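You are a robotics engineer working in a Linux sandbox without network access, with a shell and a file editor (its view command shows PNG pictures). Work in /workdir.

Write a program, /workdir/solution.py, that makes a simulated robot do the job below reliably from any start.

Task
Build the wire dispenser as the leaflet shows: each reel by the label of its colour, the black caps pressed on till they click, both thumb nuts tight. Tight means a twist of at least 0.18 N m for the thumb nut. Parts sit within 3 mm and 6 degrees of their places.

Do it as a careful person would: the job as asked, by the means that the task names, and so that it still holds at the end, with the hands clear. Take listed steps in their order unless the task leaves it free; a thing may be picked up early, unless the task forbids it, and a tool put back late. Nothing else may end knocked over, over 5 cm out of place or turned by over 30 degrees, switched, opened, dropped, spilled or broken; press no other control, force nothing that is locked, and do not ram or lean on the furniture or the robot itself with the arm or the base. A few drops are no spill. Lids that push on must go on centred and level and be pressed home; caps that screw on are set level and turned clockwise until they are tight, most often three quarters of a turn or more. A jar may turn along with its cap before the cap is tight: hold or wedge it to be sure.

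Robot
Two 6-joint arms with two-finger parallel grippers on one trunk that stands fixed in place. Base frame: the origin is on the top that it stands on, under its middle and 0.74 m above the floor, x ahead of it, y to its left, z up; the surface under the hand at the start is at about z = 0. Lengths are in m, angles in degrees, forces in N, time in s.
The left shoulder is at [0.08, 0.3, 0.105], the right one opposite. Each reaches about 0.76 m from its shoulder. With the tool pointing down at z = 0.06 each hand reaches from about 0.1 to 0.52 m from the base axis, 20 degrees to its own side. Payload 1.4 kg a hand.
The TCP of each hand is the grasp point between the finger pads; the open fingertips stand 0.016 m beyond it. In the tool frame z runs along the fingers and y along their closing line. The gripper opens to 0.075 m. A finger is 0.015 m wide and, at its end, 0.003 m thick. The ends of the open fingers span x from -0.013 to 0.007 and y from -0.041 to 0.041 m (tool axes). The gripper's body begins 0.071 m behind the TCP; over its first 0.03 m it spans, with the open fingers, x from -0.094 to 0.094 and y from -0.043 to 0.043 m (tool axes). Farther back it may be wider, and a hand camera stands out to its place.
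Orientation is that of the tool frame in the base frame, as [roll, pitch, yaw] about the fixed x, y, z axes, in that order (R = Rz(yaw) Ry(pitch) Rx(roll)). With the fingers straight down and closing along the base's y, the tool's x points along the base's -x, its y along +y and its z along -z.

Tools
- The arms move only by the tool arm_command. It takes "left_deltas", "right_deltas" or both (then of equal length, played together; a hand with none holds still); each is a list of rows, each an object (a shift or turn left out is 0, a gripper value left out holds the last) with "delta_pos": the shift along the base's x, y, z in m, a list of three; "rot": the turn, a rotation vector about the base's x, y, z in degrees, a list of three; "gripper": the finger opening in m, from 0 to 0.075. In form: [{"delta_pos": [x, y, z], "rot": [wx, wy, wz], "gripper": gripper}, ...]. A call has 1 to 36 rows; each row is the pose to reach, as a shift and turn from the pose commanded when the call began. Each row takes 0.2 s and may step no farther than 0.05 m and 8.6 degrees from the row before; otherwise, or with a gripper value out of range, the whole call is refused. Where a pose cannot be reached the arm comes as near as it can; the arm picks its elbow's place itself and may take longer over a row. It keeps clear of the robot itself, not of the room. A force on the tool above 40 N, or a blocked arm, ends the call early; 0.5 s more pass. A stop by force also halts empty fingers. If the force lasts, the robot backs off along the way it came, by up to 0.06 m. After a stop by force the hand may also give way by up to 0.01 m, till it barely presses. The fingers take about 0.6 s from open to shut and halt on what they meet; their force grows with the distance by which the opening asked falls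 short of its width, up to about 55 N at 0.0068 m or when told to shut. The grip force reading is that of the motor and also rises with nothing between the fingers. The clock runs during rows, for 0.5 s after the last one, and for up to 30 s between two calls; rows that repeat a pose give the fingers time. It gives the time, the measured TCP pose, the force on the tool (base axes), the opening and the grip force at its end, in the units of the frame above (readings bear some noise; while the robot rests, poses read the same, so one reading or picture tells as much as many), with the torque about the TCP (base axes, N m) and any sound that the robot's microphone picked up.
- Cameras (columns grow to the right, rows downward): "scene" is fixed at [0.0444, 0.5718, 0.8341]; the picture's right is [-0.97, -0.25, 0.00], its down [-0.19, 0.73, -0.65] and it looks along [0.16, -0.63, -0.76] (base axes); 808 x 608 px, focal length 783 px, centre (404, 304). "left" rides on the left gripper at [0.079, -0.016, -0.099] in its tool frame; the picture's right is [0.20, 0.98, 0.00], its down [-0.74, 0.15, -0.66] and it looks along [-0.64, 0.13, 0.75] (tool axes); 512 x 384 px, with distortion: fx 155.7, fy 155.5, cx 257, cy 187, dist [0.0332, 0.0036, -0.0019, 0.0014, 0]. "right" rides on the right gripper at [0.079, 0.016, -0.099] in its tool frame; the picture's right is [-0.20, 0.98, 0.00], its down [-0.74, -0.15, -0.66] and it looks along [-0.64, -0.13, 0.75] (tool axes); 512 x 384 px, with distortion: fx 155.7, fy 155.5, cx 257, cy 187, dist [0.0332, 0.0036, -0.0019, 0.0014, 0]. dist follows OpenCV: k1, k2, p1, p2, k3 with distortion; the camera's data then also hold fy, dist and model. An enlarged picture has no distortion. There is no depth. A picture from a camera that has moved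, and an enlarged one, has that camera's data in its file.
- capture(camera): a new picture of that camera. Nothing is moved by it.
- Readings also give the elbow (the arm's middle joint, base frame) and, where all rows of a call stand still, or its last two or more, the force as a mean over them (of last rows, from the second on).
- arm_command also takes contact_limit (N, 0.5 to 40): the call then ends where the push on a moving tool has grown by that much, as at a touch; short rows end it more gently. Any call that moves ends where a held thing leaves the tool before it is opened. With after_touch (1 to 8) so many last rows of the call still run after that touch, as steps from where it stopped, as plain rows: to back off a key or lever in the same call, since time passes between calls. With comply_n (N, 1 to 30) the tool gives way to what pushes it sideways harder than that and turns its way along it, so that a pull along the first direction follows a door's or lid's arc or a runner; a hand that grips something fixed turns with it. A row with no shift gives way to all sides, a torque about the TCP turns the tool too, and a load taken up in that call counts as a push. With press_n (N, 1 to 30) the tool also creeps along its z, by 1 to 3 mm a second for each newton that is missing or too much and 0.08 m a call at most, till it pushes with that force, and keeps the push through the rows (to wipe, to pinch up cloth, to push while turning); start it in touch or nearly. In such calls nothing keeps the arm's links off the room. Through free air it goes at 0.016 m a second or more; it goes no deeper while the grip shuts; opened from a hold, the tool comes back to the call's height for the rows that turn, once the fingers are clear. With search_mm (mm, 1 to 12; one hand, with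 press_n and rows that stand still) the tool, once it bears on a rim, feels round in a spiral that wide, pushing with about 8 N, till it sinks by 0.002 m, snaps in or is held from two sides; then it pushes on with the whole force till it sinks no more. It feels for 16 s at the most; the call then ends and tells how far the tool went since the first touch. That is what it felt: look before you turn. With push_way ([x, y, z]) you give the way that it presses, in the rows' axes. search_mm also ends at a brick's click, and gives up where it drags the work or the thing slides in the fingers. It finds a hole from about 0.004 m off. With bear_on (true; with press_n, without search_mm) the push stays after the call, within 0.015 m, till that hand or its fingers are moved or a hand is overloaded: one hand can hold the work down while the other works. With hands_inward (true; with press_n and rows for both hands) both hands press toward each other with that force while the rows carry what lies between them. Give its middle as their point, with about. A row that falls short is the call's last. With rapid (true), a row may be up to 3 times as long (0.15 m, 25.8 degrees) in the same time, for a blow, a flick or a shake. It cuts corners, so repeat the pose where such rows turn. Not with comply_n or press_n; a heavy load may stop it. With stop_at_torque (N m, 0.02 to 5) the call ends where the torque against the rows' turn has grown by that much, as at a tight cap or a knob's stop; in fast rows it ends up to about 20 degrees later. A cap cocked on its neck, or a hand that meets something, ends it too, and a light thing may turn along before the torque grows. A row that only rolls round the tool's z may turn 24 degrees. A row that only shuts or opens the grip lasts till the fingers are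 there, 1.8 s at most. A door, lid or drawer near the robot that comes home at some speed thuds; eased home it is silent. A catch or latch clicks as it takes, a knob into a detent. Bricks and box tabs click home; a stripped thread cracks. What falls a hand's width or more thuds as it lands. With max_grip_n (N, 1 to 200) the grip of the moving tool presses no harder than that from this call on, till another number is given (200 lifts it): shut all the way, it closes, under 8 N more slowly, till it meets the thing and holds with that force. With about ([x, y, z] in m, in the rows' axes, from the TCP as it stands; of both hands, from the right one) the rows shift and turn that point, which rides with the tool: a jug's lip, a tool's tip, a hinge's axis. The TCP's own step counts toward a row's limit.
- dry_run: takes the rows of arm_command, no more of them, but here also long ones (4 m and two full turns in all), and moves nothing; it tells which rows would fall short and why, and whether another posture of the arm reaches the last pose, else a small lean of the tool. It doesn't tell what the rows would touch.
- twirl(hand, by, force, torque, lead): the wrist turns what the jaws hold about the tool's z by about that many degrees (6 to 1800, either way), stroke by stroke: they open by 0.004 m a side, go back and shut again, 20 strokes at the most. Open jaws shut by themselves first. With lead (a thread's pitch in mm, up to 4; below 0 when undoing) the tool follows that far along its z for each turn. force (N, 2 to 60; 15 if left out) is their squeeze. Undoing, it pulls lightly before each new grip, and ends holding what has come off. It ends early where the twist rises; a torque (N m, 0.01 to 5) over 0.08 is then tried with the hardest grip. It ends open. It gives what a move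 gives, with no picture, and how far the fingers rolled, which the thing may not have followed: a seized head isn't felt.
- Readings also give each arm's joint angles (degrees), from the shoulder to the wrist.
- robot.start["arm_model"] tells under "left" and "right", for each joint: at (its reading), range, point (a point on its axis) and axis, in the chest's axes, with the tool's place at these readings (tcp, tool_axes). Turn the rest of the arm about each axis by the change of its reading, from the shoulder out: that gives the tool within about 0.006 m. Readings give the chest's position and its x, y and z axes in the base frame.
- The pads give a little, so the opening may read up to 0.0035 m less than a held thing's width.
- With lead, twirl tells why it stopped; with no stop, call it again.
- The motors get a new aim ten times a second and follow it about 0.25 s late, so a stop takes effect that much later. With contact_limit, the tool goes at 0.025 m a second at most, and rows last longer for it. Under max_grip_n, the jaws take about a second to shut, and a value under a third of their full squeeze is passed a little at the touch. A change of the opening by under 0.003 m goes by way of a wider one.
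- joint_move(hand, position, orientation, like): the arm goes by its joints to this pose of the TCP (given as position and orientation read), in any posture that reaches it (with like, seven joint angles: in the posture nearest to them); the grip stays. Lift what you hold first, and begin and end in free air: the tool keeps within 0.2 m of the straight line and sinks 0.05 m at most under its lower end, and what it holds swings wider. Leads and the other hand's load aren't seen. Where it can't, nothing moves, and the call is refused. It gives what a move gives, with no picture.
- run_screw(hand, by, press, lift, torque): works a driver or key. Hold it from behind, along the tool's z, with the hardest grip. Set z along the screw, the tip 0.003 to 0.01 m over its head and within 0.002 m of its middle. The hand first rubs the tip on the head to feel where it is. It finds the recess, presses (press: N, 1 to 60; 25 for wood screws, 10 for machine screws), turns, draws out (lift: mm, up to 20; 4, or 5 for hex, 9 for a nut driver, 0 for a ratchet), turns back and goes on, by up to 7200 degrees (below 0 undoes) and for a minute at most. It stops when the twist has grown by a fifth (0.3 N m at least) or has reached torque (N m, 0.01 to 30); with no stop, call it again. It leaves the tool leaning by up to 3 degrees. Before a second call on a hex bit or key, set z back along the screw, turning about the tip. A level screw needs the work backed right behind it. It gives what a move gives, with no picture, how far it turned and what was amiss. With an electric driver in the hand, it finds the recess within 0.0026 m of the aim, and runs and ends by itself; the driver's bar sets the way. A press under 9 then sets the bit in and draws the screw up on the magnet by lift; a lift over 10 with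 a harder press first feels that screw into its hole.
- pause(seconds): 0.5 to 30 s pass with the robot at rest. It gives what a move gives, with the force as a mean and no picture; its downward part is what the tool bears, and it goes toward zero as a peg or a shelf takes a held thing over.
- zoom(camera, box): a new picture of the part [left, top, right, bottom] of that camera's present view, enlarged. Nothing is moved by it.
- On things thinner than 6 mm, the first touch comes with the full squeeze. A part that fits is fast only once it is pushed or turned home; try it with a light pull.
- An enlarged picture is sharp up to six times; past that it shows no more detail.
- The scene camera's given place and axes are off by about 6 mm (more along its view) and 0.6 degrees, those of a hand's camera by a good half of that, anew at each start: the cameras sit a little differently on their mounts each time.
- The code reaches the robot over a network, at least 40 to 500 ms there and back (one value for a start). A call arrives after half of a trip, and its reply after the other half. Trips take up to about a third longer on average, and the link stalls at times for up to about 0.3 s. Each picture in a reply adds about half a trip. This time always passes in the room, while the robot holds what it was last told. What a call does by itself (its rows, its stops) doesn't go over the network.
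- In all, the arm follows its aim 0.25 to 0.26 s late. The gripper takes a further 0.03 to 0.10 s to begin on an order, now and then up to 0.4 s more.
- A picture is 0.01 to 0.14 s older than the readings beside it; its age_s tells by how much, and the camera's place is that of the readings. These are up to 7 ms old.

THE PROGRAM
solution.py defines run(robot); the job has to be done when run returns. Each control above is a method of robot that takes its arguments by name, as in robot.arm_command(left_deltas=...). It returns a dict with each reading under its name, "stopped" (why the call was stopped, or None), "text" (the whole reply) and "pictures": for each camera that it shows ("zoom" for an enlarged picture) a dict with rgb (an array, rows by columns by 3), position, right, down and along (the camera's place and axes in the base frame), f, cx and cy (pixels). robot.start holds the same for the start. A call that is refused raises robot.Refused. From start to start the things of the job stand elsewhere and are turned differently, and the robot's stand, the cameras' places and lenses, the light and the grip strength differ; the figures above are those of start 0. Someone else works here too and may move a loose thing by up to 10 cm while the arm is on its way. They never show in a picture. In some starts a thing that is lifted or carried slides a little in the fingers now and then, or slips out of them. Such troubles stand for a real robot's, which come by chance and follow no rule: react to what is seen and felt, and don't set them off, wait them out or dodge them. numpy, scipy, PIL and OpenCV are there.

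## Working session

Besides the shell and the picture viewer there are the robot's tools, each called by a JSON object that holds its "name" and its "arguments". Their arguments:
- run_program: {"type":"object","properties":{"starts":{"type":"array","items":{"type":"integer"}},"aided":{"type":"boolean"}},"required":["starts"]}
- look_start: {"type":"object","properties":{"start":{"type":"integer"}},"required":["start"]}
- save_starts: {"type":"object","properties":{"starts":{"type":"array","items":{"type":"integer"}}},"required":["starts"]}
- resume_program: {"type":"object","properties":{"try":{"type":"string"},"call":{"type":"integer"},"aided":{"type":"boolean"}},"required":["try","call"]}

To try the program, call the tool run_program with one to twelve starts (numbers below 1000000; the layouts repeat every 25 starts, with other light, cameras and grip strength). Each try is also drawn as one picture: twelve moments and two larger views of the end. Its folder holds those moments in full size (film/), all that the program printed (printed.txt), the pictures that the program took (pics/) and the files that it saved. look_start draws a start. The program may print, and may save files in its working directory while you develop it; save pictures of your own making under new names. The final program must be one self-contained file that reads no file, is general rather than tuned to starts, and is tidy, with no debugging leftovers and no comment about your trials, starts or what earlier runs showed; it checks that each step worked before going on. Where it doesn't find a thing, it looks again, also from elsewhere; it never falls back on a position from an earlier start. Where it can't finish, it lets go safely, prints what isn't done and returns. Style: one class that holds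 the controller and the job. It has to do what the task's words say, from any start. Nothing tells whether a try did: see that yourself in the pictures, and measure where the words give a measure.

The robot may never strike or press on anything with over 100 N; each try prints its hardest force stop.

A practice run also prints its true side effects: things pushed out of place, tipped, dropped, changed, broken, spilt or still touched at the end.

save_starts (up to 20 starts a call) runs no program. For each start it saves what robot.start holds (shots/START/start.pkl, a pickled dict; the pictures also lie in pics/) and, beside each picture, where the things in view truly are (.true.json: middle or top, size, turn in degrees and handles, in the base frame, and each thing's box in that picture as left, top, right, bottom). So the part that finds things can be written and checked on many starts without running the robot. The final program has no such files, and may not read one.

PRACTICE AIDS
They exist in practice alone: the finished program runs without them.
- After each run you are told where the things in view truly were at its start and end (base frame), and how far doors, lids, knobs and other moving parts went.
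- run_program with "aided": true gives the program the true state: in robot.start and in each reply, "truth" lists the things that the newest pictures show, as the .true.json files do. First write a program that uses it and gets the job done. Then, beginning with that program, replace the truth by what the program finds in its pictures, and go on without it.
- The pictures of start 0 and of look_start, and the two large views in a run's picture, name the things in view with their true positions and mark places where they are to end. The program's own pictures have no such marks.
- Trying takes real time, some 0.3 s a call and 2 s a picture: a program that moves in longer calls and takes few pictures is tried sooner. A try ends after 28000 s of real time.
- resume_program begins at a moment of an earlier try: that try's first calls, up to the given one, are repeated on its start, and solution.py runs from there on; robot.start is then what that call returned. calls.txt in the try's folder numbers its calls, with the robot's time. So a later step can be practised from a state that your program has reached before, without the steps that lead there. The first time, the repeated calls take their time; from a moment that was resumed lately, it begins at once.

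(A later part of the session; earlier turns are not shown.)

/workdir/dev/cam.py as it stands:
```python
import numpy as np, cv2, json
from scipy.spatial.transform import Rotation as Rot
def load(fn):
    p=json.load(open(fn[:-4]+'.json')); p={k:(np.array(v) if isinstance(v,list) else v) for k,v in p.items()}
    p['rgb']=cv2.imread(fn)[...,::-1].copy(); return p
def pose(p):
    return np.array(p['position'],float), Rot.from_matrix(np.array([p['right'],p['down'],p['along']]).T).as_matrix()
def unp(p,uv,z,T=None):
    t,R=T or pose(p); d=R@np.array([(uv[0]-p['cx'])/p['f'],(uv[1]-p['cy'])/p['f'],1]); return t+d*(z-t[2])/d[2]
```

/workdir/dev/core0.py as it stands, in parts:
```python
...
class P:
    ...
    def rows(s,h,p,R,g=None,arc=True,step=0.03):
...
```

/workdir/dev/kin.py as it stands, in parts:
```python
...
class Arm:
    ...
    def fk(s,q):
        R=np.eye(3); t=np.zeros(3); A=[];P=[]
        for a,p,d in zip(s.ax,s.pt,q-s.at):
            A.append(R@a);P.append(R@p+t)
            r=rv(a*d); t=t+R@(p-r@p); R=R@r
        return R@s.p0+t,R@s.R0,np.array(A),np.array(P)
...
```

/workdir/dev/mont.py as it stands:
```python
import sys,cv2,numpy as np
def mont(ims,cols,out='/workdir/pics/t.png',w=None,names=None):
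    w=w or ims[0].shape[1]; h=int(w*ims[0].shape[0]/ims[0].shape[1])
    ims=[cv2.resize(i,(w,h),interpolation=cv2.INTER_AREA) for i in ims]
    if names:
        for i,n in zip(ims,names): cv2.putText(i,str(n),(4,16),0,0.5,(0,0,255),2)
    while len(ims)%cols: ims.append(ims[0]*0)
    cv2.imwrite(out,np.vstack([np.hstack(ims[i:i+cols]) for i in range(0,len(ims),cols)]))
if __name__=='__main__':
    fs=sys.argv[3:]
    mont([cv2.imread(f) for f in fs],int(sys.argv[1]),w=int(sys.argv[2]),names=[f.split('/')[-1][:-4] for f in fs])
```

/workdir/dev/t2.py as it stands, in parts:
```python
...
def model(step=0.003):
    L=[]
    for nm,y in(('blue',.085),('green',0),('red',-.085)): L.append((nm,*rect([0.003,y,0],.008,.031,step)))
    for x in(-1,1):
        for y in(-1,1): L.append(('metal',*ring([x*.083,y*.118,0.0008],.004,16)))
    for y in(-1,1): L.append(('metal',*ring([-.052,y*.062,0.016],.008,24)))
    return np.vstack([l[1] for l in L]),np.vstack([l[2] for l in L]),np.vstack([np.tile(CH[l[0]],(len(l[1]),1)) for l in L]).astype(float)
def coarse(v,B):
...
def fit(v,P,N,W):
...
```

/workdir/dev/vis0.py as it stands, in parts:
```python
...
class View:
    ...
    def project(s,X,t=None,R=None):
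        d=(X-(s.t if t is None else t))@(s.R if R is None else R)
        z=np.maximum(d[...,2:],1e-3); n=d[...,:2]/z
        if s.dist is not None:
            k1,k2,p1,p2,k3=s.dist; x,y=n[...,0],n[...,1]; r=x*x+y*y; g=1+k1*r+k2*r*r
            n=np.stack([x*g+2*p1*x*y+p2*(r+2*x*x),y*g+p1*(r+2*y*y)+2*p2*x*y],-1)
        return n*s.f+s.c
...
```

{"name": "run_program", "arguments": {"starts": [1,7,8,21], "aided": true}}

```text
start 1: the program ran to its end; ended at 209 s after 171 calls; force stops 0; side effects: none; picture: runs/006_start1/film.png
truly, at the start (base frame, m): felt washer middle [0.166, 0.007, 0.004], turned 32.0 degrees; blue wire reel middle [0.226, 0.425, 0.015], turned 106.0 degrees; nylon roller middle [0.211, -0.256, 0.007], turned 108.0 degrees; felt washer middle [0.212, -0.075, 0.004], turned -156.0 degrees; green wire reel middle [0.367, 0.333, 0.015], turned -65.0 degrees; nylon roller middle [0.4, -0.156, 0.007], turned 106.0 degrees; felt washer middle [0.249, 0.295, 0.004], turned -178.0 degrees; red wire reel middle [0.213, 0.144, 0.015], turned -50.0 degrees; roller guard middle [0.502, -0.273, 0.015], turned -100.0 degrees; spindle cap middle [0.266, -0.195, 0.008], turned -68.0 degrees; spindle cap middle [0.298, -0.143, 0.008], turned 16.0 degrees; spindle cap middle [0.423, -0.21, 0.008], turned -64.0 degrees; thumb nut middle [0.226, -0.338, 0.007], turned 121.0 degrees; thumb nut middle [0.428, -0.284, 0.007], turned 56.0 degrees; wooden rest middle [0.502, -0.273, 0.006], turned -100.0 degrees; yellow jig peg middle [0.405, 0.491, 0.027], turned 90.0 degrees
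truly, at the end (base frame, m): felt washer middle [0.166, 0.007, 0.004], turned 32.0 degrees; blue wire reel middle [0.226, 0.425, 0.015], turned 106.0 degrees; nylon roller middle [0.211, -0.256, 0.007], turned 108.0 degrees; felt washer middle [0.212, -0.075, 0.004], turned -156.0 degrees; green wire reel middle [0.367, 0.333, 0.015], turned -65.0 degrees; nylon roller middle [0.4, -0.156, 0.007], turned 106.0 degrees; felt washer middle [0.249, 0.295, 0.004], turned -178.0 degrees; red wire reel middle [0.213, 0.144, 0.015], turned -50.0 degrees; nylon roller middle [0.216, -0.14, 0.007], turned 178.0 degrees; roller guard middle [0.502, -0.273, 0.015], turned -100.0 degrees; spindle cap middle [0.266, -0.195, 0.008], turned -68.0 degrees; spindle cap middle [0.298, -0.143, 0.008], turned 16.0 degrees; spindle cap middle [0.423, -0.21, 0.008], turned -64.0 degrees; thumb nut middle [0.226, -0.338, 0.007], turned 121.0 degrees; thumb nut middle [0.428, -0.284, 0.007], turned 56.0 degrees; teal t-shirt middle [0.212, -0.639, 0.022]
[0.376 0.018 0.016] 131.58102416992188

start 7: the program ran to its end; ended at 170 s after 169 calls; force stops 0; side effects: none; picture: runs/006_start7/film.png
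truly, at the start (base frame, m): felt washer middle [0.191, -0.225, 0.004], turned 109.0 degrees; blue wire reel middle [0.372, 0.11, 0.015], turned 57.0 degrees; nylon roller middle [0.152, -0.346, 0.007], turned -174.0 degrees; felt washer middle [0.176, -0.107, 0.004], turned 60.0 degrees; green wire reel middle [0.632, 0.131, 0.015], turned -122.0 degrees; nylon roller middle [0.235, -0.52, 0.007], turned -159.0 degrees; felt washer middle [0.418, 0.005, 0.004], turned -138.0 degrees; red wire reel middle [0.23, 0.157, 0.015], turned 32.0 degrees; nylon roller middle [0.372, -0.52, 0.007], turned -55.0 degrees; roller guard middle [0.464, -0.426, 0.015], turned -97.0 degrees; spindle cap middle [0.269, -0.359, 0.008], turned 101.0 degrees; spindle cap middle [0.383, -0.407, 0.008], turned 54.0 degrees; spindle cap middle [0.371, -0.351, 0.008], turned -117.0 degrees; thumb nut middle [0.292, -0.445, 0.007], turned 42.0 degrees; thumb nut middle [0.38, -0.47, 0.007], turned 158.0 degrees; yellow jig peg middle [0.405, 0.291, 0.027], turned 90.0 degrees
truly, at the end (base frame, m): felt washer middle [0.191, -0.225, 0.004], turned 109.0 degrees; blue wire reel middle [0.372, 0.11, 0.015], turned 57.0 degrees; nylon roller middle [0.152, -0.346, 0.007], turned -174.0 degrees; felt washer middle [0.176, -0.107, 0.004], turned 60.0 degrees; green wire reel middle [0.632, 0.131, 0.015], turned -122.0 degrees; nylon roller middle [0.235, -0.52, 0.007], turned -159.0 degrees; felt washer middle [0.418, 0.005, 0.004], turned -138.0 degrees; red wire reel middle [0.23, 0.157, 0.015], turned 32.0 degrees; nylon roller middle [0.372, -0.52, 0.007], turned -55.0 degrees; roller guard middle [0.464, -0.426, 0.015], turned -97.0 degrees; spindle cap middle [0.269, -0.359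, 0.008], turned 101.0 degrees; spindle cap middle [0.383, -0.407, 0.008], turned 54.0 degrees; spindle cap middle [0.371, -0.351, 0.008], turned -117.0 degrees; thumb nut middle [0.292, -0.445, 0.007], turned 42.0 degrees; thumb nut middle [0.38, -0.47, 0.007], turned 158.0 degrees; red jig peg middle [0.305, 0.339, 0.027], turned 90.0 degrees
[ 0.384 -0.172  0.016] 102.01981353759766

start 8: the program ran to its end; ended at 176 s after 166 calls; force stops 0; side effects: none; picture: runs/006_start8/film.png
truly, at the start (base frame, m): felt washer middle [0.23, 0.237, 0.004], turned -163.0 degrees; blue wire reel middle [0.346, 0.161, 0.015], turned 137.0 degrees; nylon roller middle [0.214, -0.181, 0.007], turned 136.0 degrees; felt washer middle [0.264, 0.102, 0.004], turned -26.0 degrees; green wire reel middle [0.488, 0.175, 0.015], turned 22.0 degrees; nylon roller middle [0.199, -0.243, 0.007], turned 178.0 degrees; felt washer middle [0.415, 0.314, 0.004], turned 11.0 degrees; red wire reel middle [0.132, 0.097, 0.015], turned -141.0 degrees; nylon roller middle [0.2, -0.011, 0.007], turned -30.0 degrees; roller guard middle [0.485, -0.352, 0.015], turned -100.0 degrees; spindle cap middle [0.168, -0.291, 0.008], turned 9.0 degrees; spindle cap middle [0.285, -0.238, 0.008], turned -25.0 degrees; spindle cap middle [0.353, -0.285, 0.008], turned 31.0 degrees; thumb nut middle [0.379, -0.333, 0.007], turned 130.0 degrees; yellow jig peg middle [0.405, 0.391, 0.027], turned 90.0 degrees; yellow jig peg middle [0.355, 0.391, 0.027], turned 90.0 degrees
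truly, at the end (base frame, m): felt washer middle [0.23, 0.237, 0.004], turned -163.0 degrees; blue wire reel middle [0.346, 0.161, 0.015], turned 137.0 degrees; nylon roller middle [0.214, -0.181, 0.007], turned 136.0 degrees; felt washer middle [0.264, 0.102, 0.004], turned -26.0 degrees; green wire reel middle [0.488, 0.175, 0.015], turned 22.0 degrees; nylon roller middle [0.199, -0.243, 0.007], turned 178.0 degrees; felt washer middle [0.415, 0.314, 0.004], turned 11.0 degrees; red wire reel middle [0.132, 0.097, 0.015], turned -141.0 degrees; nylon roller middle [0.2, -0.011, 0.007], turned -30.0 degrees; roller guard middle [0.485, -0.352, 0.015], turned -100.0 degrees; spindle cap middle [0.168, -0.291, 0.008], turned 9.0 degrees; spindle cap middle [0.285, -0.238, 0.008], turned -25.0 degrees; spindle cap middle [0.353, -0.285, 0.008], turned 31.0 degrees; thumb nut middle [0.153, -0.39, 0.007], turned 93.0 degrees; thumb nut middle [0.379, -0.333, 0.007], turned 130.0 degrees; red jig peg middle [0.305, 0.439, 0.027], turned 90.0 degrees
[ 0.384 -0.098  0.016] 188.599609375

start 21: the program ran to its end; ended at 179 s after 168 calls; force stops 0; side effects: none; picture: runs/006_start21/film.png
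truly, at the start (base frame, m): felt washer middle [0.338, 0.292, 0.004], turned 40.0 degrees; blue wire reel middle [0.286, 0.412, 0.015], turned 167.0 degrees; nylon roller middle [0.6, -0.27, 0.007], turned -102.0 degrees; felt washer middle [0.359, 0.218, 0.004], turned 104.0 degrees; green wire reel middle [0.409, 0.392, 0.015], turned 158.0 degrees; nylon roller middle [0.208, -0.062, 0.007], turned -45.0 degrees; felt washer middle [0.476, 0.247, 0.004], turned -79.0 degrees; red wire reel middle [0.254, 0.209, 0.015], turned 9.0 degrees; nylon roller middle [0.315, -0.311, 0.007], turned 138.0 degrees; roller guard middle [0.455, -0.222, 0.015], turned -86.0 degrees; spindle cap middle [0.257, -0.126, 0.008], turned 1.0 degrees; spindle cap middle [0.391, -0.231, 0.008], turned -104.0 degrees; spindle cap middle [0.333, -0.149, 0.008], turned 80.0 degrees; thumb nut middle [0.198, -0.286, 0.007], turned -145.0 degrees; thumb nut middle [0.439, -0.341, 0.007], turned -141.0 degrees; wooden rest middle [0.455, -0.222, 0.006], turned -86.0 degrees
truly, at the end (base frame, m): felt washer middle [0.338, 0.292, 0.004], turned 40.0 degrees; blue wire reel middle [0.286, 0.412, 0.015], turned 167.0 degrees; nylon roller middle [0.6, -0.27, 0.007], turned -102.0 degrees; felt washer middle [0.359, 0.218, 0.004], turned 104.0 degrees; green wire reel middle [0.409, 0.392, 0.015], turned 158.0 degrees; nylon roller middle [0.208, -0.062, 0.007], turned -45.0 degrees; felt washer middle [0.476, 0.247, 0.004], turned -79.0 degrees; red wire reel middle [0.254, 0.209, 0.015], turned 9.0 degrees; nylon roller middle [0.315, -0.311, 0.007], turned 138.0 degrees; roller guard middle [0.455, -0.222, 0.015], turned -86.0 degrees; spindle cap middle [0.257, -0.126, 0.008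], turned 1.0 degrees; spindle cap middle [0.391, -0.231, 0.008], turned -104.0 degrees; spindle cap middle [0.333, -0.149, 0.008], turned 80.0 degrees; thumb nut middle [0.198, -0.286, 0.007], turned -145.0 degrees; thumb nut middle [0.439, -0.341, 0.007], turned -141.0 degrees; teal t-shirt middle [0.212, -0.639, 0.022]
[0.392 0.024 0.016] 242.53237915039062
```

```bash
cd /workdir; ls runs; tail -n 5 runs/*/printed.txt | cut -c1-200 | tail -20
```

```text
003_start5
004_start13
005_start8
006_start1
006_start21
006_start7
006_start8
['Refused', 'start']

==> runs/005_start8/printed.txt <==
right_joint angles: [-28.5, -13.8, 0.0, 117.8, 75.9, 90.3, -28.1]
right_elbow: [0.0229, -0.2783, 0.3604]
right joints allow a turn about the tool's z of: [160.0, -90.0]
chest position: [0.0002, 0.0002, 0.1051]
chest axes: [[1.0, 0.0, 0.0], [0.0, 1.0, 0.0], [0.0, 0.0, 1.0]]

==> runs/006_start1/printed.txt <==
[0.376 0.018 0.016] 131.58102416992188

==> runs/006_start21/printed.txt <==
[0.392 0.024 0.016] 242.53237915039062

==> runs/006_start7/printed.txt <==
[ 0.384 -0.172  0.016] 102.01981353759766

==> runs/006_start8/printed.txt <==
[ 0.384 -0.098  0.016] 188.599609375
```

```bash
cd /workdir/dev
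cat > t3.py <<'E'
from t2 import *
import pickle,sys,re
np.set_printoptions(precision=1,suppress=True,linewidth=200)
P,N,W=model(); out={}
BS={1:(.376,.018),7:(.384,-.172),8:(.384,-.098),21:(.392,.024)}
for st,b in BS.items():
    log=pickle.load(open(f'../runs/006_start{st}/log.pkl','rb')); B=np.array([*b,.016]); last=None; rows=[]; prev={}
    for i,(n,k,r) in enumerate(log):
        if 'left_position' in r: last=r
        if n in('capture','zoom') and k['camera']!='scene':
            h=k['camera']; p=list(r['pictures'].values())[0]; best=None
            for tr in range(6):
                v=View(p); t0,R0=v.t.copy(),v.R.copy()
                if tr==0 and h in prev: v.t=t0+prev[h][0]; v.R=prev[h][1]@R0
                else:
                    if h in prev: v.R=prev[h][1]@R0; v.t=t0+prev[h][0]+B
                    coarse(v,B)
                    if tr>1: v.t=v.t+np.random.randn(3)*[.001,.001,.004]
                try: q,nn,ok,res=fit(v,P,N,W)
                except Exception: continue
                sc=ok.sum()+3*ok[-112:].sum()
                if best is None or sc>best[0]: best=(sc,v.t,v.R,ok)
                if ok.sum()>215 and ok[-112:].sum()>55: break
            sc,t,R,ok=best
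            if n=='capture' and ok[-112:].sum()>50: prev[h]=(t-t0,R@R0.T)
            rows.append(dict(i=i,h=h,kind=n,t=t,R=R,t0=t0,R0=R0,n=ok.sum(),m=ok[-112:].sum(),q=np.array(last[h+'_joint angles'])[[0,1,3,4,5,6]],p=np.array(last[h+'_position']),o=last[h+'_orientation']))
            if n=='capture' and st==7: print(st,i,h,ok.sum(),ok[-112:].sum(),(t0-t-B)*1000,Rot.from_matrix(R@R0.T).as_rotvec(degrees=True),rows[-1]['q'])
    out[st]=rows
pickle.dump(out,open('calib.pkl','wb'))
E
time python3 t3.py
```

```text
7 12 left 64 34 [-12.7 -45.   -0.1] [-1.8  5.7  2.1] [40.7 24.2 80.4 68.8 89.5 -2.9]
7 15 left 173 71 [-20.6 -12.4  -4.6] [ 4.2  1.  -0.3] [ 59.5  30.6  68.3  65.   85.1 -15.9]
7 18 left 133 53 [-18.2 -12.3  -2.4] [ 4.   0.7 -0.3] [ 58.2  30.7  72.   60.9  84.9 -17.4]
7 21 left 138 73 [-21.1 -11.4  -1. ] [ 3.7  2.2 -0.3] [51.8 29.3 71.1 64.1 89.5 -0.1]
7 23 left 233 83 [-19.3 -11.4  -3.4] [ 4.   1.8 -0.2] [50.1 30.7 69.9 63.3 89.6 -2.5]
7 25 left 79 33 [-15.5 -11.5   9.2] [ 3.2  0.9 -0.3] [41.2 19.5 88.8 71.6 90.9 61.9]
7 27 left 181 73 [-21.1 -13.7   0.9] [3.6 1.1 0.3] [57.1 30.5 68.6 63.9 92.9  8.7]
7 29 left 171 47 [-23.1 -14.8  -3.2] [3.7 2.  0.1] [57.8 20.8 83.7 59.6 90.8  2. ]
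7 31 left 75 16 [-19.5 -11.5   1.4] [ 3.   2.4 -0.6] [33.6 32.2 64.5 68.4 94.5 17.9]
7 33 left 124 84 [-17.3 -13.8   1.5] [3.6 0.1 0.2] [57.8 16.9 88.6 54.8 87.4 -7.3]
7 35 left 224 94 [-19.2 -11.5  -3.7] [ 3.6  0.7 -0.4] [ 57.5  28.9  74.   68.3  86.8 -22.2]
7 37 left 235 82 [-19.6 -10.5  -1.2] [ 3.3  2.2 -0.2] [ 39.6  32.2  67.8  67.2  86.5 -17.2]
7 39 left 187 97 [-19.4 -13.8   0.1] [ 3.9  0.7 -0.1] [61.7 25.3 76.3 59.2 92.6  8.1]
7 41 left 133 86 [-17.8 -12.8   0.1] [ 3.4  0.4 -0. ] [57.3 25.4 78.6 58.8 87.7 -8.8]
7 43 left 239 86 [-18.3 -11.2  -0.2] [3.4 1.6 0.2] [ 43.4  34.3  61.7  65.9  86.7 -12. ]
7 45 left 182 76 [-20.6 -11.9  -2.3] [4.  1.6 0.1] [54.1 37.8 58.4 71.3 92.6 13.8]
7 47 left 236 86 [-19.8 -10.9  -3. ] [ 4.3  2.  -0.1] [50.9 34.1 65.2 65.8 90.6  0.6]
7 51 left 96 40 [-14.1   4.3 -25.4] [8.8 2.4 1.6] [44.2 34.  64.2 81.7 90.  13.8]
7 54 left 179 94 [-18.9  -9.3  -3.7] [ 3.8  1.6 -0.6] [44.  34.1 64.9 81.1 90.  13.8]
7 63 left 170 95 [-20.5 -10.5  -1.5] [ 3.7  1.6 -0.3] [44.1 34.3 65.  81.1 90.  13.8]
7 66 left 175 95 [-20.8 -10.5  -2.4] [ 3.7  1.7 -0.4] [44.1 33.7 65.9 80.8 90.  13.9]
7 69 left 169 100 [-18.8 -10.1  -1.3] [ 3.6  1.4 -0.4] [43.9 33.3 66.8 80.5 90.  13.9]
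7 72 left 170 95 [-19.8  -9.7  -2.1] [ 3.7  1.6 -0.5] [43.9 33.3 66.6 80.5 90.  13.9]
7 75 left 180 95 [-20.3 -10.5  -3.3] [ 3.7  1.6 -0.2] [44.1 33.4 65.9 80.5 90.  13.9]
7 77 left 181 92 [-21.6 -10.6  -3.6] [ 3.7  1.9 -0.2] [44.1 33.4 65.8 80.5 90.  13.9]
7 79 left 181 90 [-21.9 -10.3  -4.2] [ 3.8  2.  -0.2] [44.3 33.7 65.5 80.5 90.  14.1]
7 81 left 179 88 [-21.7 -10.3  -3.8] [ 3.8  1.9 -0.2] [44.3 33.7 65.4 80.5 90.  14.1]
7 83 left 181 91 [-21.9 -10.4  -4.3] [ 3.8  2.  -0.2] [44.3 33.7 65.4 80.5 90.  14.1]
7 89 right 63 31 [ -3.1 -47.2   6.4] [-11.5  -3.7  -1.2] [-14.1  25.   79.9  75.1  90.   52.1]
7 92 right 218 68 [-2.3 -9.5  0.2] [ 1.6 -0.3 -1.5] [ 15.3   2.9 105.   55.3  83.  -22.5]
7 95 right 243 82 [-0.7 -8.   3.4] [ 2.  -0.9 -2.1] [ 21.3  26.8  78.2  73.5  89.2 -31.8]
7 98 right 118 66 [ 1.6 -8.2  3.3] [ 1.4 -2.5 -2.2] [ -8.7  -2.3 112.4  69.9  90.  -39.8]
7 101 right 258 107 [ 0.6 -9.9  3.6] [ 2.4 -0.6 -1.8] [ 35.7  11.6  95.5  72.5  89.8 -10.8]
7 103 right 237 83 [-3.2 -9.9  1.5] [ 1.7 -1.3 -1.9] [ 7.6 23.2 80.6 75.5 90.  -2.5]
7 105 right 215 53 [-3.9 -9.4  2.9] [ 2.3  0.3 -1.9] [29.3 32.9 66.1 80.5 89.8 -9.4]
7 107 right 239 92 [-0.9 -9.8 -2.2] [ 1.3 -0.8 -1.6] [  1.7 -10.1 117.2  56.4  81.7 -25.7]
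7 109 right 193 69 [-1.6 -9.5  0.5] [ 1.7 -0.4 -2. ] [ 17.6   5.2 105.3  68.6  89.1 -36.1]
7 111 right 234 92 [ -0.2 -10.4   2.8] [ 2.1 -0.4 -2.1] [ 32.2   8.3  98.8  72.6  89.6 -17.1]
7 113 right 72 16 [-1.  -4.1  4.6] [ 3.3 -0.2 -1.2] [ 37.   26.5  77.1  59.7  85.7 -15.9]
7 115 right 89 44 [  4.6 -14.5   0.2] [ 0.5 -2.2 -0.4] [ 11.5   3.3 102.8  73.3  89.8  24. ]
7 117 right 87 5 [-22.1   8.6  23.3] [7.8 0.8 0.6] [-13.6  21.4  83.2  74.6  90.2  -4.3]
7 119 right 156 35 [ -3.2 -10.    0.4] [ 1.7  0.9 -1.3] [ 29.3   8.8  98.9  56.2  83.  -22.9]
7 121 right 195 55 [ 0.4 -8.9  4.1] [ 2.4 -0.2 -1.9] [ 38.7  22.8  81.3  74.4  89.4 -19.6]
7 123 right 213 68 [ 0.9 -7.4  4.1] [ 2.1 -1.2 -2.1] [ 22.6  31.7  68.9  78.8  90.  -33.2]
7 125 right 145 40 [-1.7 -8.8  1.6] [ 2.5  0.4 -1.2] [37.1 19.5 87.8 55.  90.5  2.2]
7 127 right 234 89 [ -2.5 -11.5   1.2] [ 2.1 -1.2 -1.6] [ 17.8   3.9 101.2  72.8  90.9   8.7]
7 131 right 236 107 [  0.  -10.3   2.5] [ 2.3 -1.1 -1.8] [26.7 14.2 92.3 73.6 90.4 -2.7]
7 133 right 243 108 [ -0.1 -10.6   2.2] [ 2.2 -1.  -1.8] [26.6 14.4 92.7 73.  90.4 -2.9]
7 135 right 236 107 [  0.2 -10.5   2.6] [ 2.2 -1.  -1.7] [26.4 14.4 93.  72.7 90.4 -3.1]
7 138 right 239 107 [  0.  -10.7   2.6] [ 2.1 -1.  -1.8] [26.3 14.7 92.8 72.7 90.4 -3.3]
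7 140 right 238 107 [ -0.1 -10.5   2.4] [ 2.2 -1.  -1.7] [26.1 15.  92.6 72.6 90.4 -3.4]
7 143 right 239 107 [ -0.7 -10.1   2.6] [ 2.1 -0.9 -1.9] [26.3 14.9 92.6 72.6 90.4 -3.4]
7 146 right 243 108 [-1.  -9.6  2.8] [ 2.1 -1.  -2. ] [26.4 14.7 92.9 72.6 90.4 -3.4]
7 148 right 237 107 [-1.  -9.7  2.7] [ 2.2 -1.  -2. ] [26.4 14.5 93.1 72.6 90.4 -3.4]
7 150 right 238 106 [-0.8 -9.1  2.9] [ 2.2 -1.  -2. ] [26.6 14.3 93.5 72.6 90.4 -3.4]
7 152 right 238 107 [-0.6 -9.2  2.8] [ 2.2 -1.  -2. ] [26.7 14.3 93.4 72.6 90.4 -3.4]
7 154 right 235 107 [-0.5 -8.9  3. ] [ 2.3 -1.  -1.9] [26.9 14.3 93.4 72.6 90.4 -3.4]
7 161 right 246 105 [ -0.3 -10.8   2.4] [ 2.1 -0.9 -1.7] [26.7 14.4 93.2 72.6 90.3 -3.4]
7 165 right 242 106 [ -0.2 -10.7   2.9] [ 2.1 -1.  -1.7] [26.2 14.  93.6 72.6 90.3 -3.4]
7 167 right 242 105 [ -0.2 -10.6   2.8] [ 2.2 -0.9 -1.7] [26.2 14.  93.6 72.6 90.3 -3.4]
real	4m49.248s
user	4m45.278s
sys	0m3.373s
```

```bash
cd /workdir/dev; cat > t4.py <<'E'
import pickle,numpy as np,cv2
from scipy.optimize import least_squares
from kin import Arm
import kin
rv=lambda v:cv2.Rodrigues(np.asarray(v,float))[0]; kin.rv=rv
lg=lambda R:cv2.Rodrigues(R)[0].ravel()
np.set_printoptions(precision=1,suppress=True,linewidth=200)
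D=pickle.load(open('calib.pkl','rb'))
BS={1:(.376,.018),7:(.384,-.172),8:(.384,-.098),21:(.392,.024)}
for st,rows in D.items():
    log=pickle.load(open(f'../runs/006_start{st}/log.pkl','rb')); s0=log[0][2]
    A={h:Arm(s0['arm_model'][h],np.array([0,0,.1051])) for h in('left','right')}
    rows=[r for r in rows if r['kind']=='capture' and r['m']>62 and r['n']>160]
    for r in rows:
        p,R,a,P=A[r['h']].fk(np.radians(r['q'])); r['a']=a; r['P']=P; r['fkerr']=p-r['p']
        com=[(P[1]+P[2])/2,(P[2]+P[3])/2,P[3],P[5]+R[:,2]*0.05+R[:,0]*.01]; ms=[1.4,1.0,.7,.9]; first=[1,2,3,5]
        r['tau']=np.array([sum(m*a[j]@np.cross(c-P[j],[0,0,-9.8]) for c,m,f in zip(com,ms,first) if f>=j) for j in range(6)])
    def res(x,mode):
        o=[]
        for r in rows:
            k=4+(r['h']=='right')*18; dq=x[k:k+6]+(x[k+12:k+18]*r['tau'] if mode else 0)
            t=r['t0']+r['R0']@x[k+6:k+9]; R=r['R0']@rv(x[k+9:k+12])
            for j in range(5,-1,-1):
                Q=rv(r['a'][j]*dq[j]); t=r['P'][j]+Q@(t-r['P'][j]); R=Q@R
            Z=rv([0,0,x[3]]); tm=Z@r['t']+x[:3]; Rm=Z@r['R']
            tip=lambda t,R:t+R@[0,0,.14]
            o.append(np.r_[(tip(t,R)-tip(tm,Rm))*1000,np.degrees(lg(R@Rm.T))*3])
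        pr=np.r_[0,0,(x[2]-.016)/.005,x[3]/.05,x[4:]/np.tile([.04]*6+[.003]*3+[.006]*3+[.01]*6,2)]
        return np.r_[np.ravel(o),pr]
    for mode in(0,1):
        x=np.zeros(40); x[:3]=*BS[st],.016
        s=least_squares(res,x,args=(mode,),loss='soft_l1',max_nfev=12); x=s.x; e=res(x,mode)[:-40].reshape(-1,6)
        print(st,mode,len(rows),'board',x[:3]*1000,np.degrees(x[3]).round(2),'rms',e.std(0)/[1,1,1,3,3,3], 'max',np.abs(e).max(0)/[1,1,1,3,3,3])
        for k in(4,22): print('   off',np.degrees(x[k:k+6]),'cam',x[k+6:k+9]*1000,np.degrees(x[k+9:k+12]),'sag',np.degrees(x[k+12:k+18]).round(2)*10)
    print(' fkerr',np.abs([r['fkerr'] for r in rows]).max(0)*1000)
    if st==8:
        prev=None
        for n,k,r in log[48:86]:
            if n=='arm_command':
                c=r['cmd']['left'][0]; print(np.round(c*1000,1),(np.array(r['left_position'])-c)*1000,np.array(r['left_joint angles'])[[0,1,3,4,5,6]],r['left_ft_force'])
E
time python3 t4.py
```

```text
1 0 44 board [373.8  23.1  21.8] -0.66 rms [1.4 2.4 1.3 0.3 1.6 0.2] max [3.6 6.7 3.3 0.9 2.7 0.6]
   off [ 0.2 -0.6 -0.6 -0.6  0.   0.3] cam [-6.7 -5.9  1.5] [-0.6  0.1 -0.2] sag [ 0. -0.  0.  0. -0. -0.]
   off [-0.1  0.7  0.5  0.5 -0.3 -0.3] cam [0.9 7.1 4.9] [ 0.5  0.3 -0.1] sag [0. 0. 0. 0. 0. 0.]
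1 1 44 board [375.7  23.7  20.5] -0.59 rms [1.8 2.4 1.7 0.2 1.6 0.2] max [6.  6.6 4.8 0.9 2.7 0.6]
   off [ 0.1 -0.  -0.1 -0.2  0.   0.3] cam [-5.2 -9.   4.1] [-0.2  0.2 -0.1] sag [-0.  -0.5 -2.9  0.   0.   0. ]
   off [-0.   0.   0.   0.1 -0.2 -0.3] cam [-0.7  9.8  1.1] [ 0.1  0.3 -0.1] sag [-0.   1.8  0.7  0.1 -0.  -0. ]
 fkerr [0.6 0.5 0.7]
7 0 42 board [ 379.1 -172.4   15.7] 1.58 rms [0.9 0.8 1.1 0.2 0.3 0.2] max [2.7 2.4 3.7 0.5 0.7 0.3]
   off [-1.2  1.3  0.9  1.1  1.  -0. ] cam [ 2.7  9.8 -3.7] [0.3 0.4 0.2] sag [-0.  0. -0.  0.  0. -0.]
   off [ 0.7 -0.4 -0.3 -0.7 -1.   0.6] cam [ 2.  -4.1  0.8] [-0.2  0.1  0.6] sag [0. 0. 0. 0. 0. 0.]
7 1 42 board [ 376.7 -178.7   13.5] 0.52 rms [1.1 1.6 1.6 0.2 0.2 0.3] max [3.4 5.6 6.3 1.3 0.5 0.8]
   off [-0.3  0.   0.   0.2  0.3 -0.1] cam [ 7.6 13.  -3.2] [0.1 0.2 0.2] sag [-0.   1.8  2.   0.4  0.  -0. ]
   off [-0.2 -0.  -0.  -0.1 -0.3  0.3] cam [ 4.7 -8.2  2.4] [-0.1  0.   0.4] sag [ 0.  -1.  -0.6  0.2  0.   0. ]
 fkerr [0.4 0.5 0.7]
8 0 44 board [373.1 -80.6  15.8] -0.4 rms [1.2 1.1 0.6 0.2 0.2 0.2] max [3.3 2.7 1.3 0.7 0.6 0.5]
   off [ 0.6 -0.2 -0.4 -0.4  0.1 -0.4] cam [-1.1 -4.4 -0.6] [-0.2 -0.3  0.3] sag [-0.  0. -0.  0.  0.  0.]
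   off [ 0.4  0.4  0.3  0.3  0.1 -0.8] cam [-2.5  5.1 -0.5] [ 0.3  0.4 -0.6] sag [0. 0. 0. 0. 0. 0.]
8 1 44 board [372.8 -82.4  15.7] -0.33 rms [0.7 1.2 0.5 0.2 0.2 0.4] max [2.  3.3 1.2 0.7 0.6 0.9]
   off [ 0.5  0.  -0.1 -0.2  0.1 -0.4] cam [-2.2 -4.6  0.6] [-0.1 -0.3  0.3] sag [ 0.   0.1 -2.   0.4  0.   0. ]
   off [ 0.3  0.1  0.   0.1  0.1 -0.7] cam [-3.3  5.7 -1.5] [ 0.1  0.3 -0.5] sag [-0.   0.3  1.3  0.2  0.   0. ]
 fkerr [0.5 0.7 0.8]
[324.  30. 110.] [-2.9 -0.3 -0.1] [44.3 34.1 63.7 82.4 89.9 14.8] [0.0, -0.6, 1.9]
[324.  30. 108.] [-1.6 -0.2  1.4] [44.1 34.1 63.7 82.1 89.9 14.6] [-0.4, -0.3, 1.1]
[324.  30. 106.] [-1.6  0.8  0.5] [44.  34.1 64.5 81.6 89.9 14.5] [0.5, -1.5, 1.9]
[324.  30. 104.] [-1.9  0.8 -0.2] [44.1 34.1 65.1 81.1 89.9 14.4] [1.4, -0.2, 0.7]
[325.  30. 104.] [-0.9  0.2  0.8] [44.  34.1 64.7 81.  90.  14.4] [-4.6, 4.3, -1.8]
[326.  30. 104.] [-1.6 -0.8  0.8] [44.  34.3 64.5 81.  90.  14.3] [-5.6, 4.4, -2.7]
[327.  30. 104.] [-1.4 -0.9  0.6] [43.9 34.5 64.1 81.1 90.  14.3] [-4.4, 4.6, -1.6]
[328.  30. 104.] [-1.1 -1.4  0.3] [43.8 34.7 63.8 81.1 90.  14.2] [-4.5, 4.9, -2.9]
[327.  30. 104.] [-0.4 -1.6  0.3] [43.9 34.7 63.9 81.1 90.  14.2] [0.1, -0.6, 1.7]
[326.  30. 104.] [-0.2 -0.6 -0.6] [43.9 34.7 64.2 81.  90.  14.2] [1.8, -1.8, 1.4]
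[325.  30. 104.] [-1.5 -0.1 -1.8] [44.  34.5 64.7 81.  90.  14.2] [0.7, -1.6, -0.2]
[324.  30. 104.] [-0.9 -0.5 -1.2] [44.1 34.4 64.8 81.  90.  14.2] [5.3, -5.0, 1.9]
[323.  30. 104.] [ 0.  -0.5 -1.2] [44.1 34.4 64.8 81.  90.  14.2] [4.3, -3.6, 1.1]
[322.  30. 104.] [-0.9  0.  -1.4] [44.3 34.2 65.3 81.  90.  14.2] [5.0, -4.6, 1.7]
[322.  31. 104.] [-1.5 -0.2 -1.4] [44.2 33.9 65.6 80.9 90.  14.2] [3.9, -4.5, 1.4]
[322.  32. 104.] [-1.2  0.4 -1.7] [44.1 33.8 65.9 80.8 90.  14.2] [3.3, -3.7, 1.3]
[322.  33. 104.] [-1.7 -0.4 -2.1] [44.1 33.6 66.3 80.6 90.  14.2] [4.8, -4.4, 0.1]
[322.  34. 104.] [-0.9 -0.5 -1.3] [43.9 33.5 66.3 80.6 90.  14.2] [3.4, -5.1, 1.0]
[322.  33. 104.] [-1.6  0.5 -1.7] [44.  33.4 66.4 80.6 90.  14.2] [4.7, -4.7, 1.7]
[322.  32. 104.] [-1.6  1.1 -1.8] [44.  33.5 66.4 80.6 90.  14.2] [-1.3, 1.2, -2.3]
[322.  31. 104.] [-1.2  0.7 -0.6] [44.1 33.5 66.  80.6 90.  14.2] [-2.2, 2.7, -1.6]
[322.  30. 104.] [-0.9  0.4  0.6] [44.2 33.6 65.7 80.6 90.  14.2] [-3.5, 2.9, -1.8]
[322.  29. 104.] [ 0.4 -0.4  0.7] [44.3 33.9 65.1 80.6 90.  14.2] [-4.6, 4.8, -1.2]
[322.  28. 104.] [-0.2 -0.2  0.7] [44.4 33.9 65.1 80.6 90.  14.2] [-3.4, 4.1, -1.4]
[322.  28. 104.] [ 0.  -0.3  0.4] [44.4 33.9 65.1 80.6 90.  14.2] [-3.1, 4.4, -1.5]
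[322.  28. 104.] [ 0.  -0.4  0.4] [44.4 33.9 65.  80.6 90.  14.2] [-4.0, 2.7, -2.4]
[300. 250. 140.] [ 4.1 -1.2 -1.1] [10.1  4.3 97.  78.5 90.3 10.8] [2.7, 0.0, 0.6]
21 0 46 board [375.1  18.7  16.6] -0.07 rms [0.7 0.7 0.8 0.2 0.3 0.2] max [2.1 1.7 3.1 0.9 1.2 0.4]
   off [ 0.2  0.8 -0.4  0.   0.5  1.4] cam [ -1.4   2.8 -11.2] [-0.2  0.5 -0.5] sag [-0. -0. -0. -0.  0. -0.]
   off [-0.3  0.9  0.2 -0.4 -0.5 -1. ] cam [4. 3. 2.] [ 0.   0.3 -0.5] sag [0. 0. 0. 0. 0. 0.]
21 1 46 board [382.1  19.7  13.6] -0.13 rms [1.5 2.3 1.7 0.3 0.4 0.3] max [4.4 7.5 5.3 1.1 1.4 1.9]
   off [-0.1 -0.  -0.   0.   0.1  0.1] cam [ 2.1  3.  -1.4] [ 0.   0.1 -0. ] sag [-0.   0.1 -0.6  0.  -0.   0. ]
   off [ 0.   0.  -0.  -0.1 -0.  -0.1] cam [0.6 3.8 4.2] [ 0.   0.1 -0. ] sag [ 0.   2.1 -2.5  0.1 -0.   0. ]
 fkerr [0.5 0.5 0.8]
real	0m37.219s
user	0m43.188s
sys	0m0.950s
```

```bash
cd /workdir/dev; cat > t5.py <<'E'
import pickle,numpy as np,cv2,sys
from kin import Arm
import kin
rv=lambda v:cv2.Rodrigues(np.asarray(v,float))[0]; kin.rv=rv
lg=lambda R:cv2.Rodrigues(R)[0].ravel()
np.set_printoptions(precision=1,suppress=True,linewidth=200)
D=pickle.load(open('calib.pkl','rb'))
BS={1:(.376,.018),7:(.384,-.172),8:(.384,-.098),21:(.392,.024)}
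for st,rows in D.items():
    log=pickle.load(open(f'../runs/006_start{st}/log.pkl','rb')); s0=log[0][2]
    A={h:Arm(s0['arm_model'][h],np.array([0,0,.1051])) for h in('left','right')}
    rows=[r for r in rows if r['kind']=='capture' and r['m']>62 and r['n']>160]
    for r in rows:
        p,R,a,P=A[r['h']].fk(np.radians(r['q'])); r['a']=a; r['P']=P
        com=[(P[1]+P[2])/2,(P[2]+P[3])/2,P[3],P[5]+R[:,2]*0.05+R[:,0]*.01]; ms=[1.4,1.0,.7,.9]; first=[1,2,3,5]
        r['tau']=np.array([sum(m*a[j]@np.cross(c-P[j],[0,0,-9.8]) for c,m,f in zip(com,ms,first) if f>=j) for j in range(6)])
        qs=[np.array(x[r['h']+'_joint angles'])[[0,1,3,4,5,6]] for n,k,x in log[:r['i']] if 'left_position' in x]
        b=np.zeros(6)
        for q0,q1 in zip(qs,qs[1:]): b=np.clip(b+(q1-q0)/0.3,-1,1)
        r['dir']=b
    def res(x):
        o=[]
        for r in rows:
            k=4+(r['h']=='right')*24; dq=x[k:k+6]+x[k+12:k+18]*r['tau']+x[k+18:k+24]*r['dir']
            t=r['t0']+r['R0']@x[k+6:k+9]; R=r['R0']@rv(x[k+9:k+12])
            for j in range(5,-1,-1):
                Q=rv(r['a'][j]*dq[j]); t=r['P'][j]+Q@(t-r['P'][j]); R=Q@R
            Z=rv([0,0,x[3]]); tm=Z@r['t']+x[:3]; Rm=Z@r['R']
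            tip=lambda t,R:t+R@[0,0,.14]
            o.append(np.r_[(tip(t,R)-tip(tm,Rm))*1000,np.degrees(lg(R@Rm.T))*3])
        return np.ravel(o)
    for mode in((0,0),(1,0),(0,1),(1,1)):
        x0=np.zeros(52); x0[:3]=*BS[st],.016; x=x0.copy()
        sg=np.r_[.02,.02,.002,.02,np.tile([.03]*6+[.003]*3+[.006]*3+[.004*mode[0]+1e-7]*6+[.005*mode[1]+1e-7]*6,2)]
        for it in range(3):
            e=res(x)
            if it<1 or 'J' not in dir(): J=np.array([(res(x+1e-6*d)-e)/1e-6 for d in np.eye(52)]).T
            w=1/(1+(e/3)**2) if it else e*0+1
            x-=np.linalg.solve(J.T@(J*w[:,None])+np.diag(sg**-2.),J.T@(w*e)+(x-x0)/sg**2)
        e=res(x).reshape(-1,6)/[1,1,1,3,3,3]
        print(st,mode,len(rows),'board',x[:3]*1000,np.degrees(x[3]).round(2),'rms',e.std(0).round(2)*10, 'max',np.abs(e).max(0))
        if mode==(1,1):
          for k in(4,28): print('   off',np.degrees(x[k:k+6]),'cam',x[k+6:k+9]*1000,np.degrees(x[k+9:k+12]),'sag',np.degrees(x[k+12:k+18]).round(2)*10,'bl',np.degrees(x[k+18:k+24])*10)
          if st==1:
            for r,ee in list(zip(rows,e))[::3]: print(r['i'],r['h'],r['n'],r['m'],ee,r['tau'])
E
time python3 t5.py
```

```text
1 (0, 0) 44 board [376.4   7.4  16.1] -2.45 rms [6.2 6.7 6.4 1.7 2.9 1.5] max [1.2 1.2 2.6 0.4 1.1 0.4]
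1 (1, 0) 44 board [375.5   7.6  16.2] -2.45 rms [6.1 6.6 6.1 1.7 2.8 1.5] max [1.2 1.2 2.5 0.4 1.1 0.4]
1 (0, 1) 44 board [377.4   7.3  16.1] -2.47 rms [4.9 5.  6.4 1.7 2.8 1.2] max [1.1 0.9 2.5 0.5 1.1 0.3]
1 (1, 1) 44 board [376.6   7.5  16.1] -2.46 rms [4.9 5.  6.1 1.7 2.8 1.1] max [1.1 1.  2.4 0.4 1.1 0.3]
   off [ 2.7 -0.1 -0.2 -3.1  1.   1.3] cam [-1.5  1.4  2.8] [-0.1 -0.1 -0.1] sag [0.  0.6 0.3 0.4 0.1 0. ] bl [-1.  -0.2  0.2  0.1 -0.7 -0.5]
   off [-3.   0.3  1.4  0.6 -2.5 -1.6] cam [3.4 5.3 3.4] [ 0.3 -0.2 -0.4] sag [ 0.   0.4  1.6 -1.3  0.2  0. ] bl [-1.1 -0.1  0.3 -0.2 -0.   0.3]
15 left 171 78 [ 0.6  0.5 -0.6 -0.2 -0.2  0.3] [ 0.   7.3  5.1 -0.  -0.1  0. ]
30 left 207 103 [ 0.  -0.1 -0.2 -0.   0.1  0. ] [ 0.   8.9  5.2 -0.  -0.  -0. ]
38 left 209 63 [ 0.2  0.7 -0.4  0.4  0.1  0.3] [ 0.   9.3  5.1 -0.1  0.   0. ]
44 left 244 88 [ 0.3  0.7  0.1 -0.1 -0.3  0.2] [ 0.   9.9  5.4  0.2 -0.  -0. ]
58 left 243 103 [-0.3 -0.1 -0.1 -0.1  0.2 -0.1] [ 0.   9.7  5.1 -0.1  0.   0. ]
64 left 244 104 [ 0.4 -0.1  0.1  0.1  0.1  0.1] [ 0.   9.7  5.1 -0.1  0.   0. ]
79 left 242 98 [-0.2 -0.4  0.4  0.   0.1 -0. ] [ 0.   9.6  5.1 -0.1  0.   0. ]
91 right 227 90 [ 0.4 -1.   0.4 -0.2  0.7 -0.3] [ 0.   8.8  5.5  0.3 -0.  -0. ]
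100 right 202 83 [ 0.   0.3  1.4 -0.4 -0.3  0.1] [ 0.   9.3  5.1 -0.  -0.1 -0. ]
109 right 182 87 [-0.1  0.2  0.6 -0.   0.3  0. ] [ 0.   7.1  5.1 -0.1 -0.1 -0. ]
136 right 183 78 [ 0.   0.2 -0.6 -0.1  0.  -0. ] [ 0.   9.7  5.1 -0.1  0.   0. ]
144 right 185 79 [-0.8  0.2 -0.   0.  -0.1  0. ] [ 0.   9.8  5.1 -0.1  0.   0. ]
153 right 183 80 [-0.6  0.4 -0.3  0.  -0.1  0.1] [ 0.   9.7  5.1 -0.1  0.   0. ]
160 right 177 73 [-0.  -0.5 -0.3  0.2 -0.3  0. ] [ 0.   9.7  5.1 -0.1  0.   0. ]
167 right 174 72 [ 0.4 -0.8 -0.5  0.2 -0.1  0. ] [ 0.   9.6  5.1 -0.1  0.   0. ]
7 (0, 0) 42 board [ 380.1 -165.7   15.3] 2.47 rms [6.9 6.  8.5 1.8 2.5 1.5] max [1.6 1.4 2.4 0.5 0.7 0.3]
7 (1, 0) 42 board [ 380.3 -165.4   15. ] 2.48 rms [6.9 6.  8.5 1.8 2.3 1.5] max [1.6 1.4 2.6 0.5 0.6 0.3]
7 (0, 1) 42 board [ 381.4 -165.8   15.1] 2.45 rms [5.9 5.  7.8 1.7 2.5 1.4] max [1.2 1.  2.2 0.4 0.6 0.4]
7 (1, 1) 42 board [ 381.6 -165.4   14.9] 2.45 rms [6.  5.  7.8 1.7 2.3 1.4] max [1.2 0.9 2.3 0.5 0.6 0.3]
   off [-2.2  0.4 -0.4  2.7  1.1 -0.1] cam [ 0.2  3.  -0.7] [-0.1  0.1  0.1] sag [0.  0.6 1.3 0.7 0.  0. ] bl [-0.9 -0.1  0.6 -0.3 -1.   0.1]
   off [ 1.7  0.5 -0.5 -1.6 -1.1  1.2] cam [-0.2 -1.6 -1.1] [0.1 0.3 0.3] sag [ 0.  -0.1 -0.2  1.7  0.2 -0. ] bl [-0.9 -0.2  0.1 -0.5 -0.6 -0. ]
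8 (0, 0) 44 board [373.6 -85.2  15.1] -0.9 rms [5.8 6.7 5.3 1.7 2.2 1.4] max [1.7 1.3 1.3 0.5 0.6 0.3]
8 (1, 0) 44 board [373.8 -85.5  14.8] -0.95 rms [5.7 6.8 5.3 1.7 2.1 1.4] max [1.6 1.3 1.3 0.5 0.6 0.3]
8 (0, 1) 44 board [374.2 -85.2  15. ] -0.75 rms [5.5 5.3 3.8 1.6 2.2 1.2] max [1.3 1.4 0.9 0.5 0.6 0.3]
8 (1, 1) 44 board [374.  -85.3  14.8] -0.77 rms [5.4 5.3 3.8 1.5 2.1 1.2] max [1.2 1.4 0.9 0.4 0.6 0.3]
   off [ 1.2  0.5 -0.8 -1.5  0.3 -0.8] cam [ 0.3  0.4 -2. ] [ 0.1 -0.   0. ] sag [0.  0.1 0.6 0.9 0.1 0. ] bl [-0.3 -0.3  0.2 -0.8 -0.7 -0.7]
   off [-0.7  0.6 -0.4  0.5  0.1 -2.4] cam [ 0.9  2.5 -2.4] [-0.1  0.1 -0.1] sag [ 0.   0.2  0.8  1.7  0.3 -0. ] bl [-1.1 -0.4  0.8  0.2  0.  -0.6]
21 (0, 0) 46 board [376.4  19.9  14.8] 0.08 rms [8.  7.4 6.8 1.9 2.9 1.6] max [2.2 1.7 2.  0.6 1.  0.4]
21 (1, 0) 46 board [375.3  19.4  14.8] 0.01 rms [7.9 7.1 6.5 1.9 2.9 1.6] max [2.2 1.5 2.1 0.6 1.1 0.4]
21 (0, 1) 46 board [377.5  20.2  14.6] 0.04 rms [7.2 5.4 6.  1.8 2.7 1.1] max [2.7 1.6 1.9 0.6 1.  0.3]
21 (1, 1) 46 board [376.4  19.9  14.6] -0.01 rms [7.2 5.1 5.7 1.8 2.7 1.1] max [2.7 1.5 1.9 0.6 1.  0.3]
   off [ 0.   0.4 -1.   0.7  0.7  2. ] cam [ 0.5  0.7 -7.3] [-0.3 -0.1 -0.2] sag [0.  0.4 0.3 1.4 0.1 0. ] bl [-1.4 -0.7  0.  -0.5 -0.4 -0.3]
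   off [-0.4  0.7 -0.3 -0.7 -0.8 -1.6] cam [5.4 2.9 1.2] [ 0.  -0.2 -0.4] sag [ 0.   0.7  0.5  0.6  0.1 -0. ] bl [-1.  -0.5  0.3 -0.3 -0.6 -0.6]
real	0m11.423s
user	0m13.259s
sys	0m0.528s
```

```bash
cd /workdir/dev
cat > t6.py <<'E'
from vis0 import *
from mont import mont
import pickle
ims=[];sc=[]
for st in (8,21,7):
    log=pickle.load(open(f'../runs/006_start{st}/log.pkl','rb')); k0=0
    for i,(n,k,r) in enumerate(log):
        if 'left_position' in r: last=r
        if n=='zoom' and k['camera']=='right':
            h='right'; v=View(r['pictures']['zoom']); p=np.array(last[h+'_position']); R=Rot.from_euler('xyz',last[h+'_orientation'],degrees=True).as_matrix(); w=last[h+'_width']
            im=(255*(v.rgb/255)**0.6)[...,::-1].astype(np.uint8).copy()
            for s in(1,-1):
                for x,z,c in((0,0,(0,0,255)),(0,.016,(0,255,0)),(.007,.016,(255,0,0)),(-.007,.016,(255,255,0))):
                    cv2.circle(im,tuple(np.int32(v.project(p+R@[x,s*w/2,z])).tolist()),2,c,-1)
            cv2.putText(im,f'{st} {w}',(5,20),0,.6,(0,0,255),2); ims.append(im)
mont(ims,4,w=450)
E
python3 t6.py
```

```text
(no output)
```

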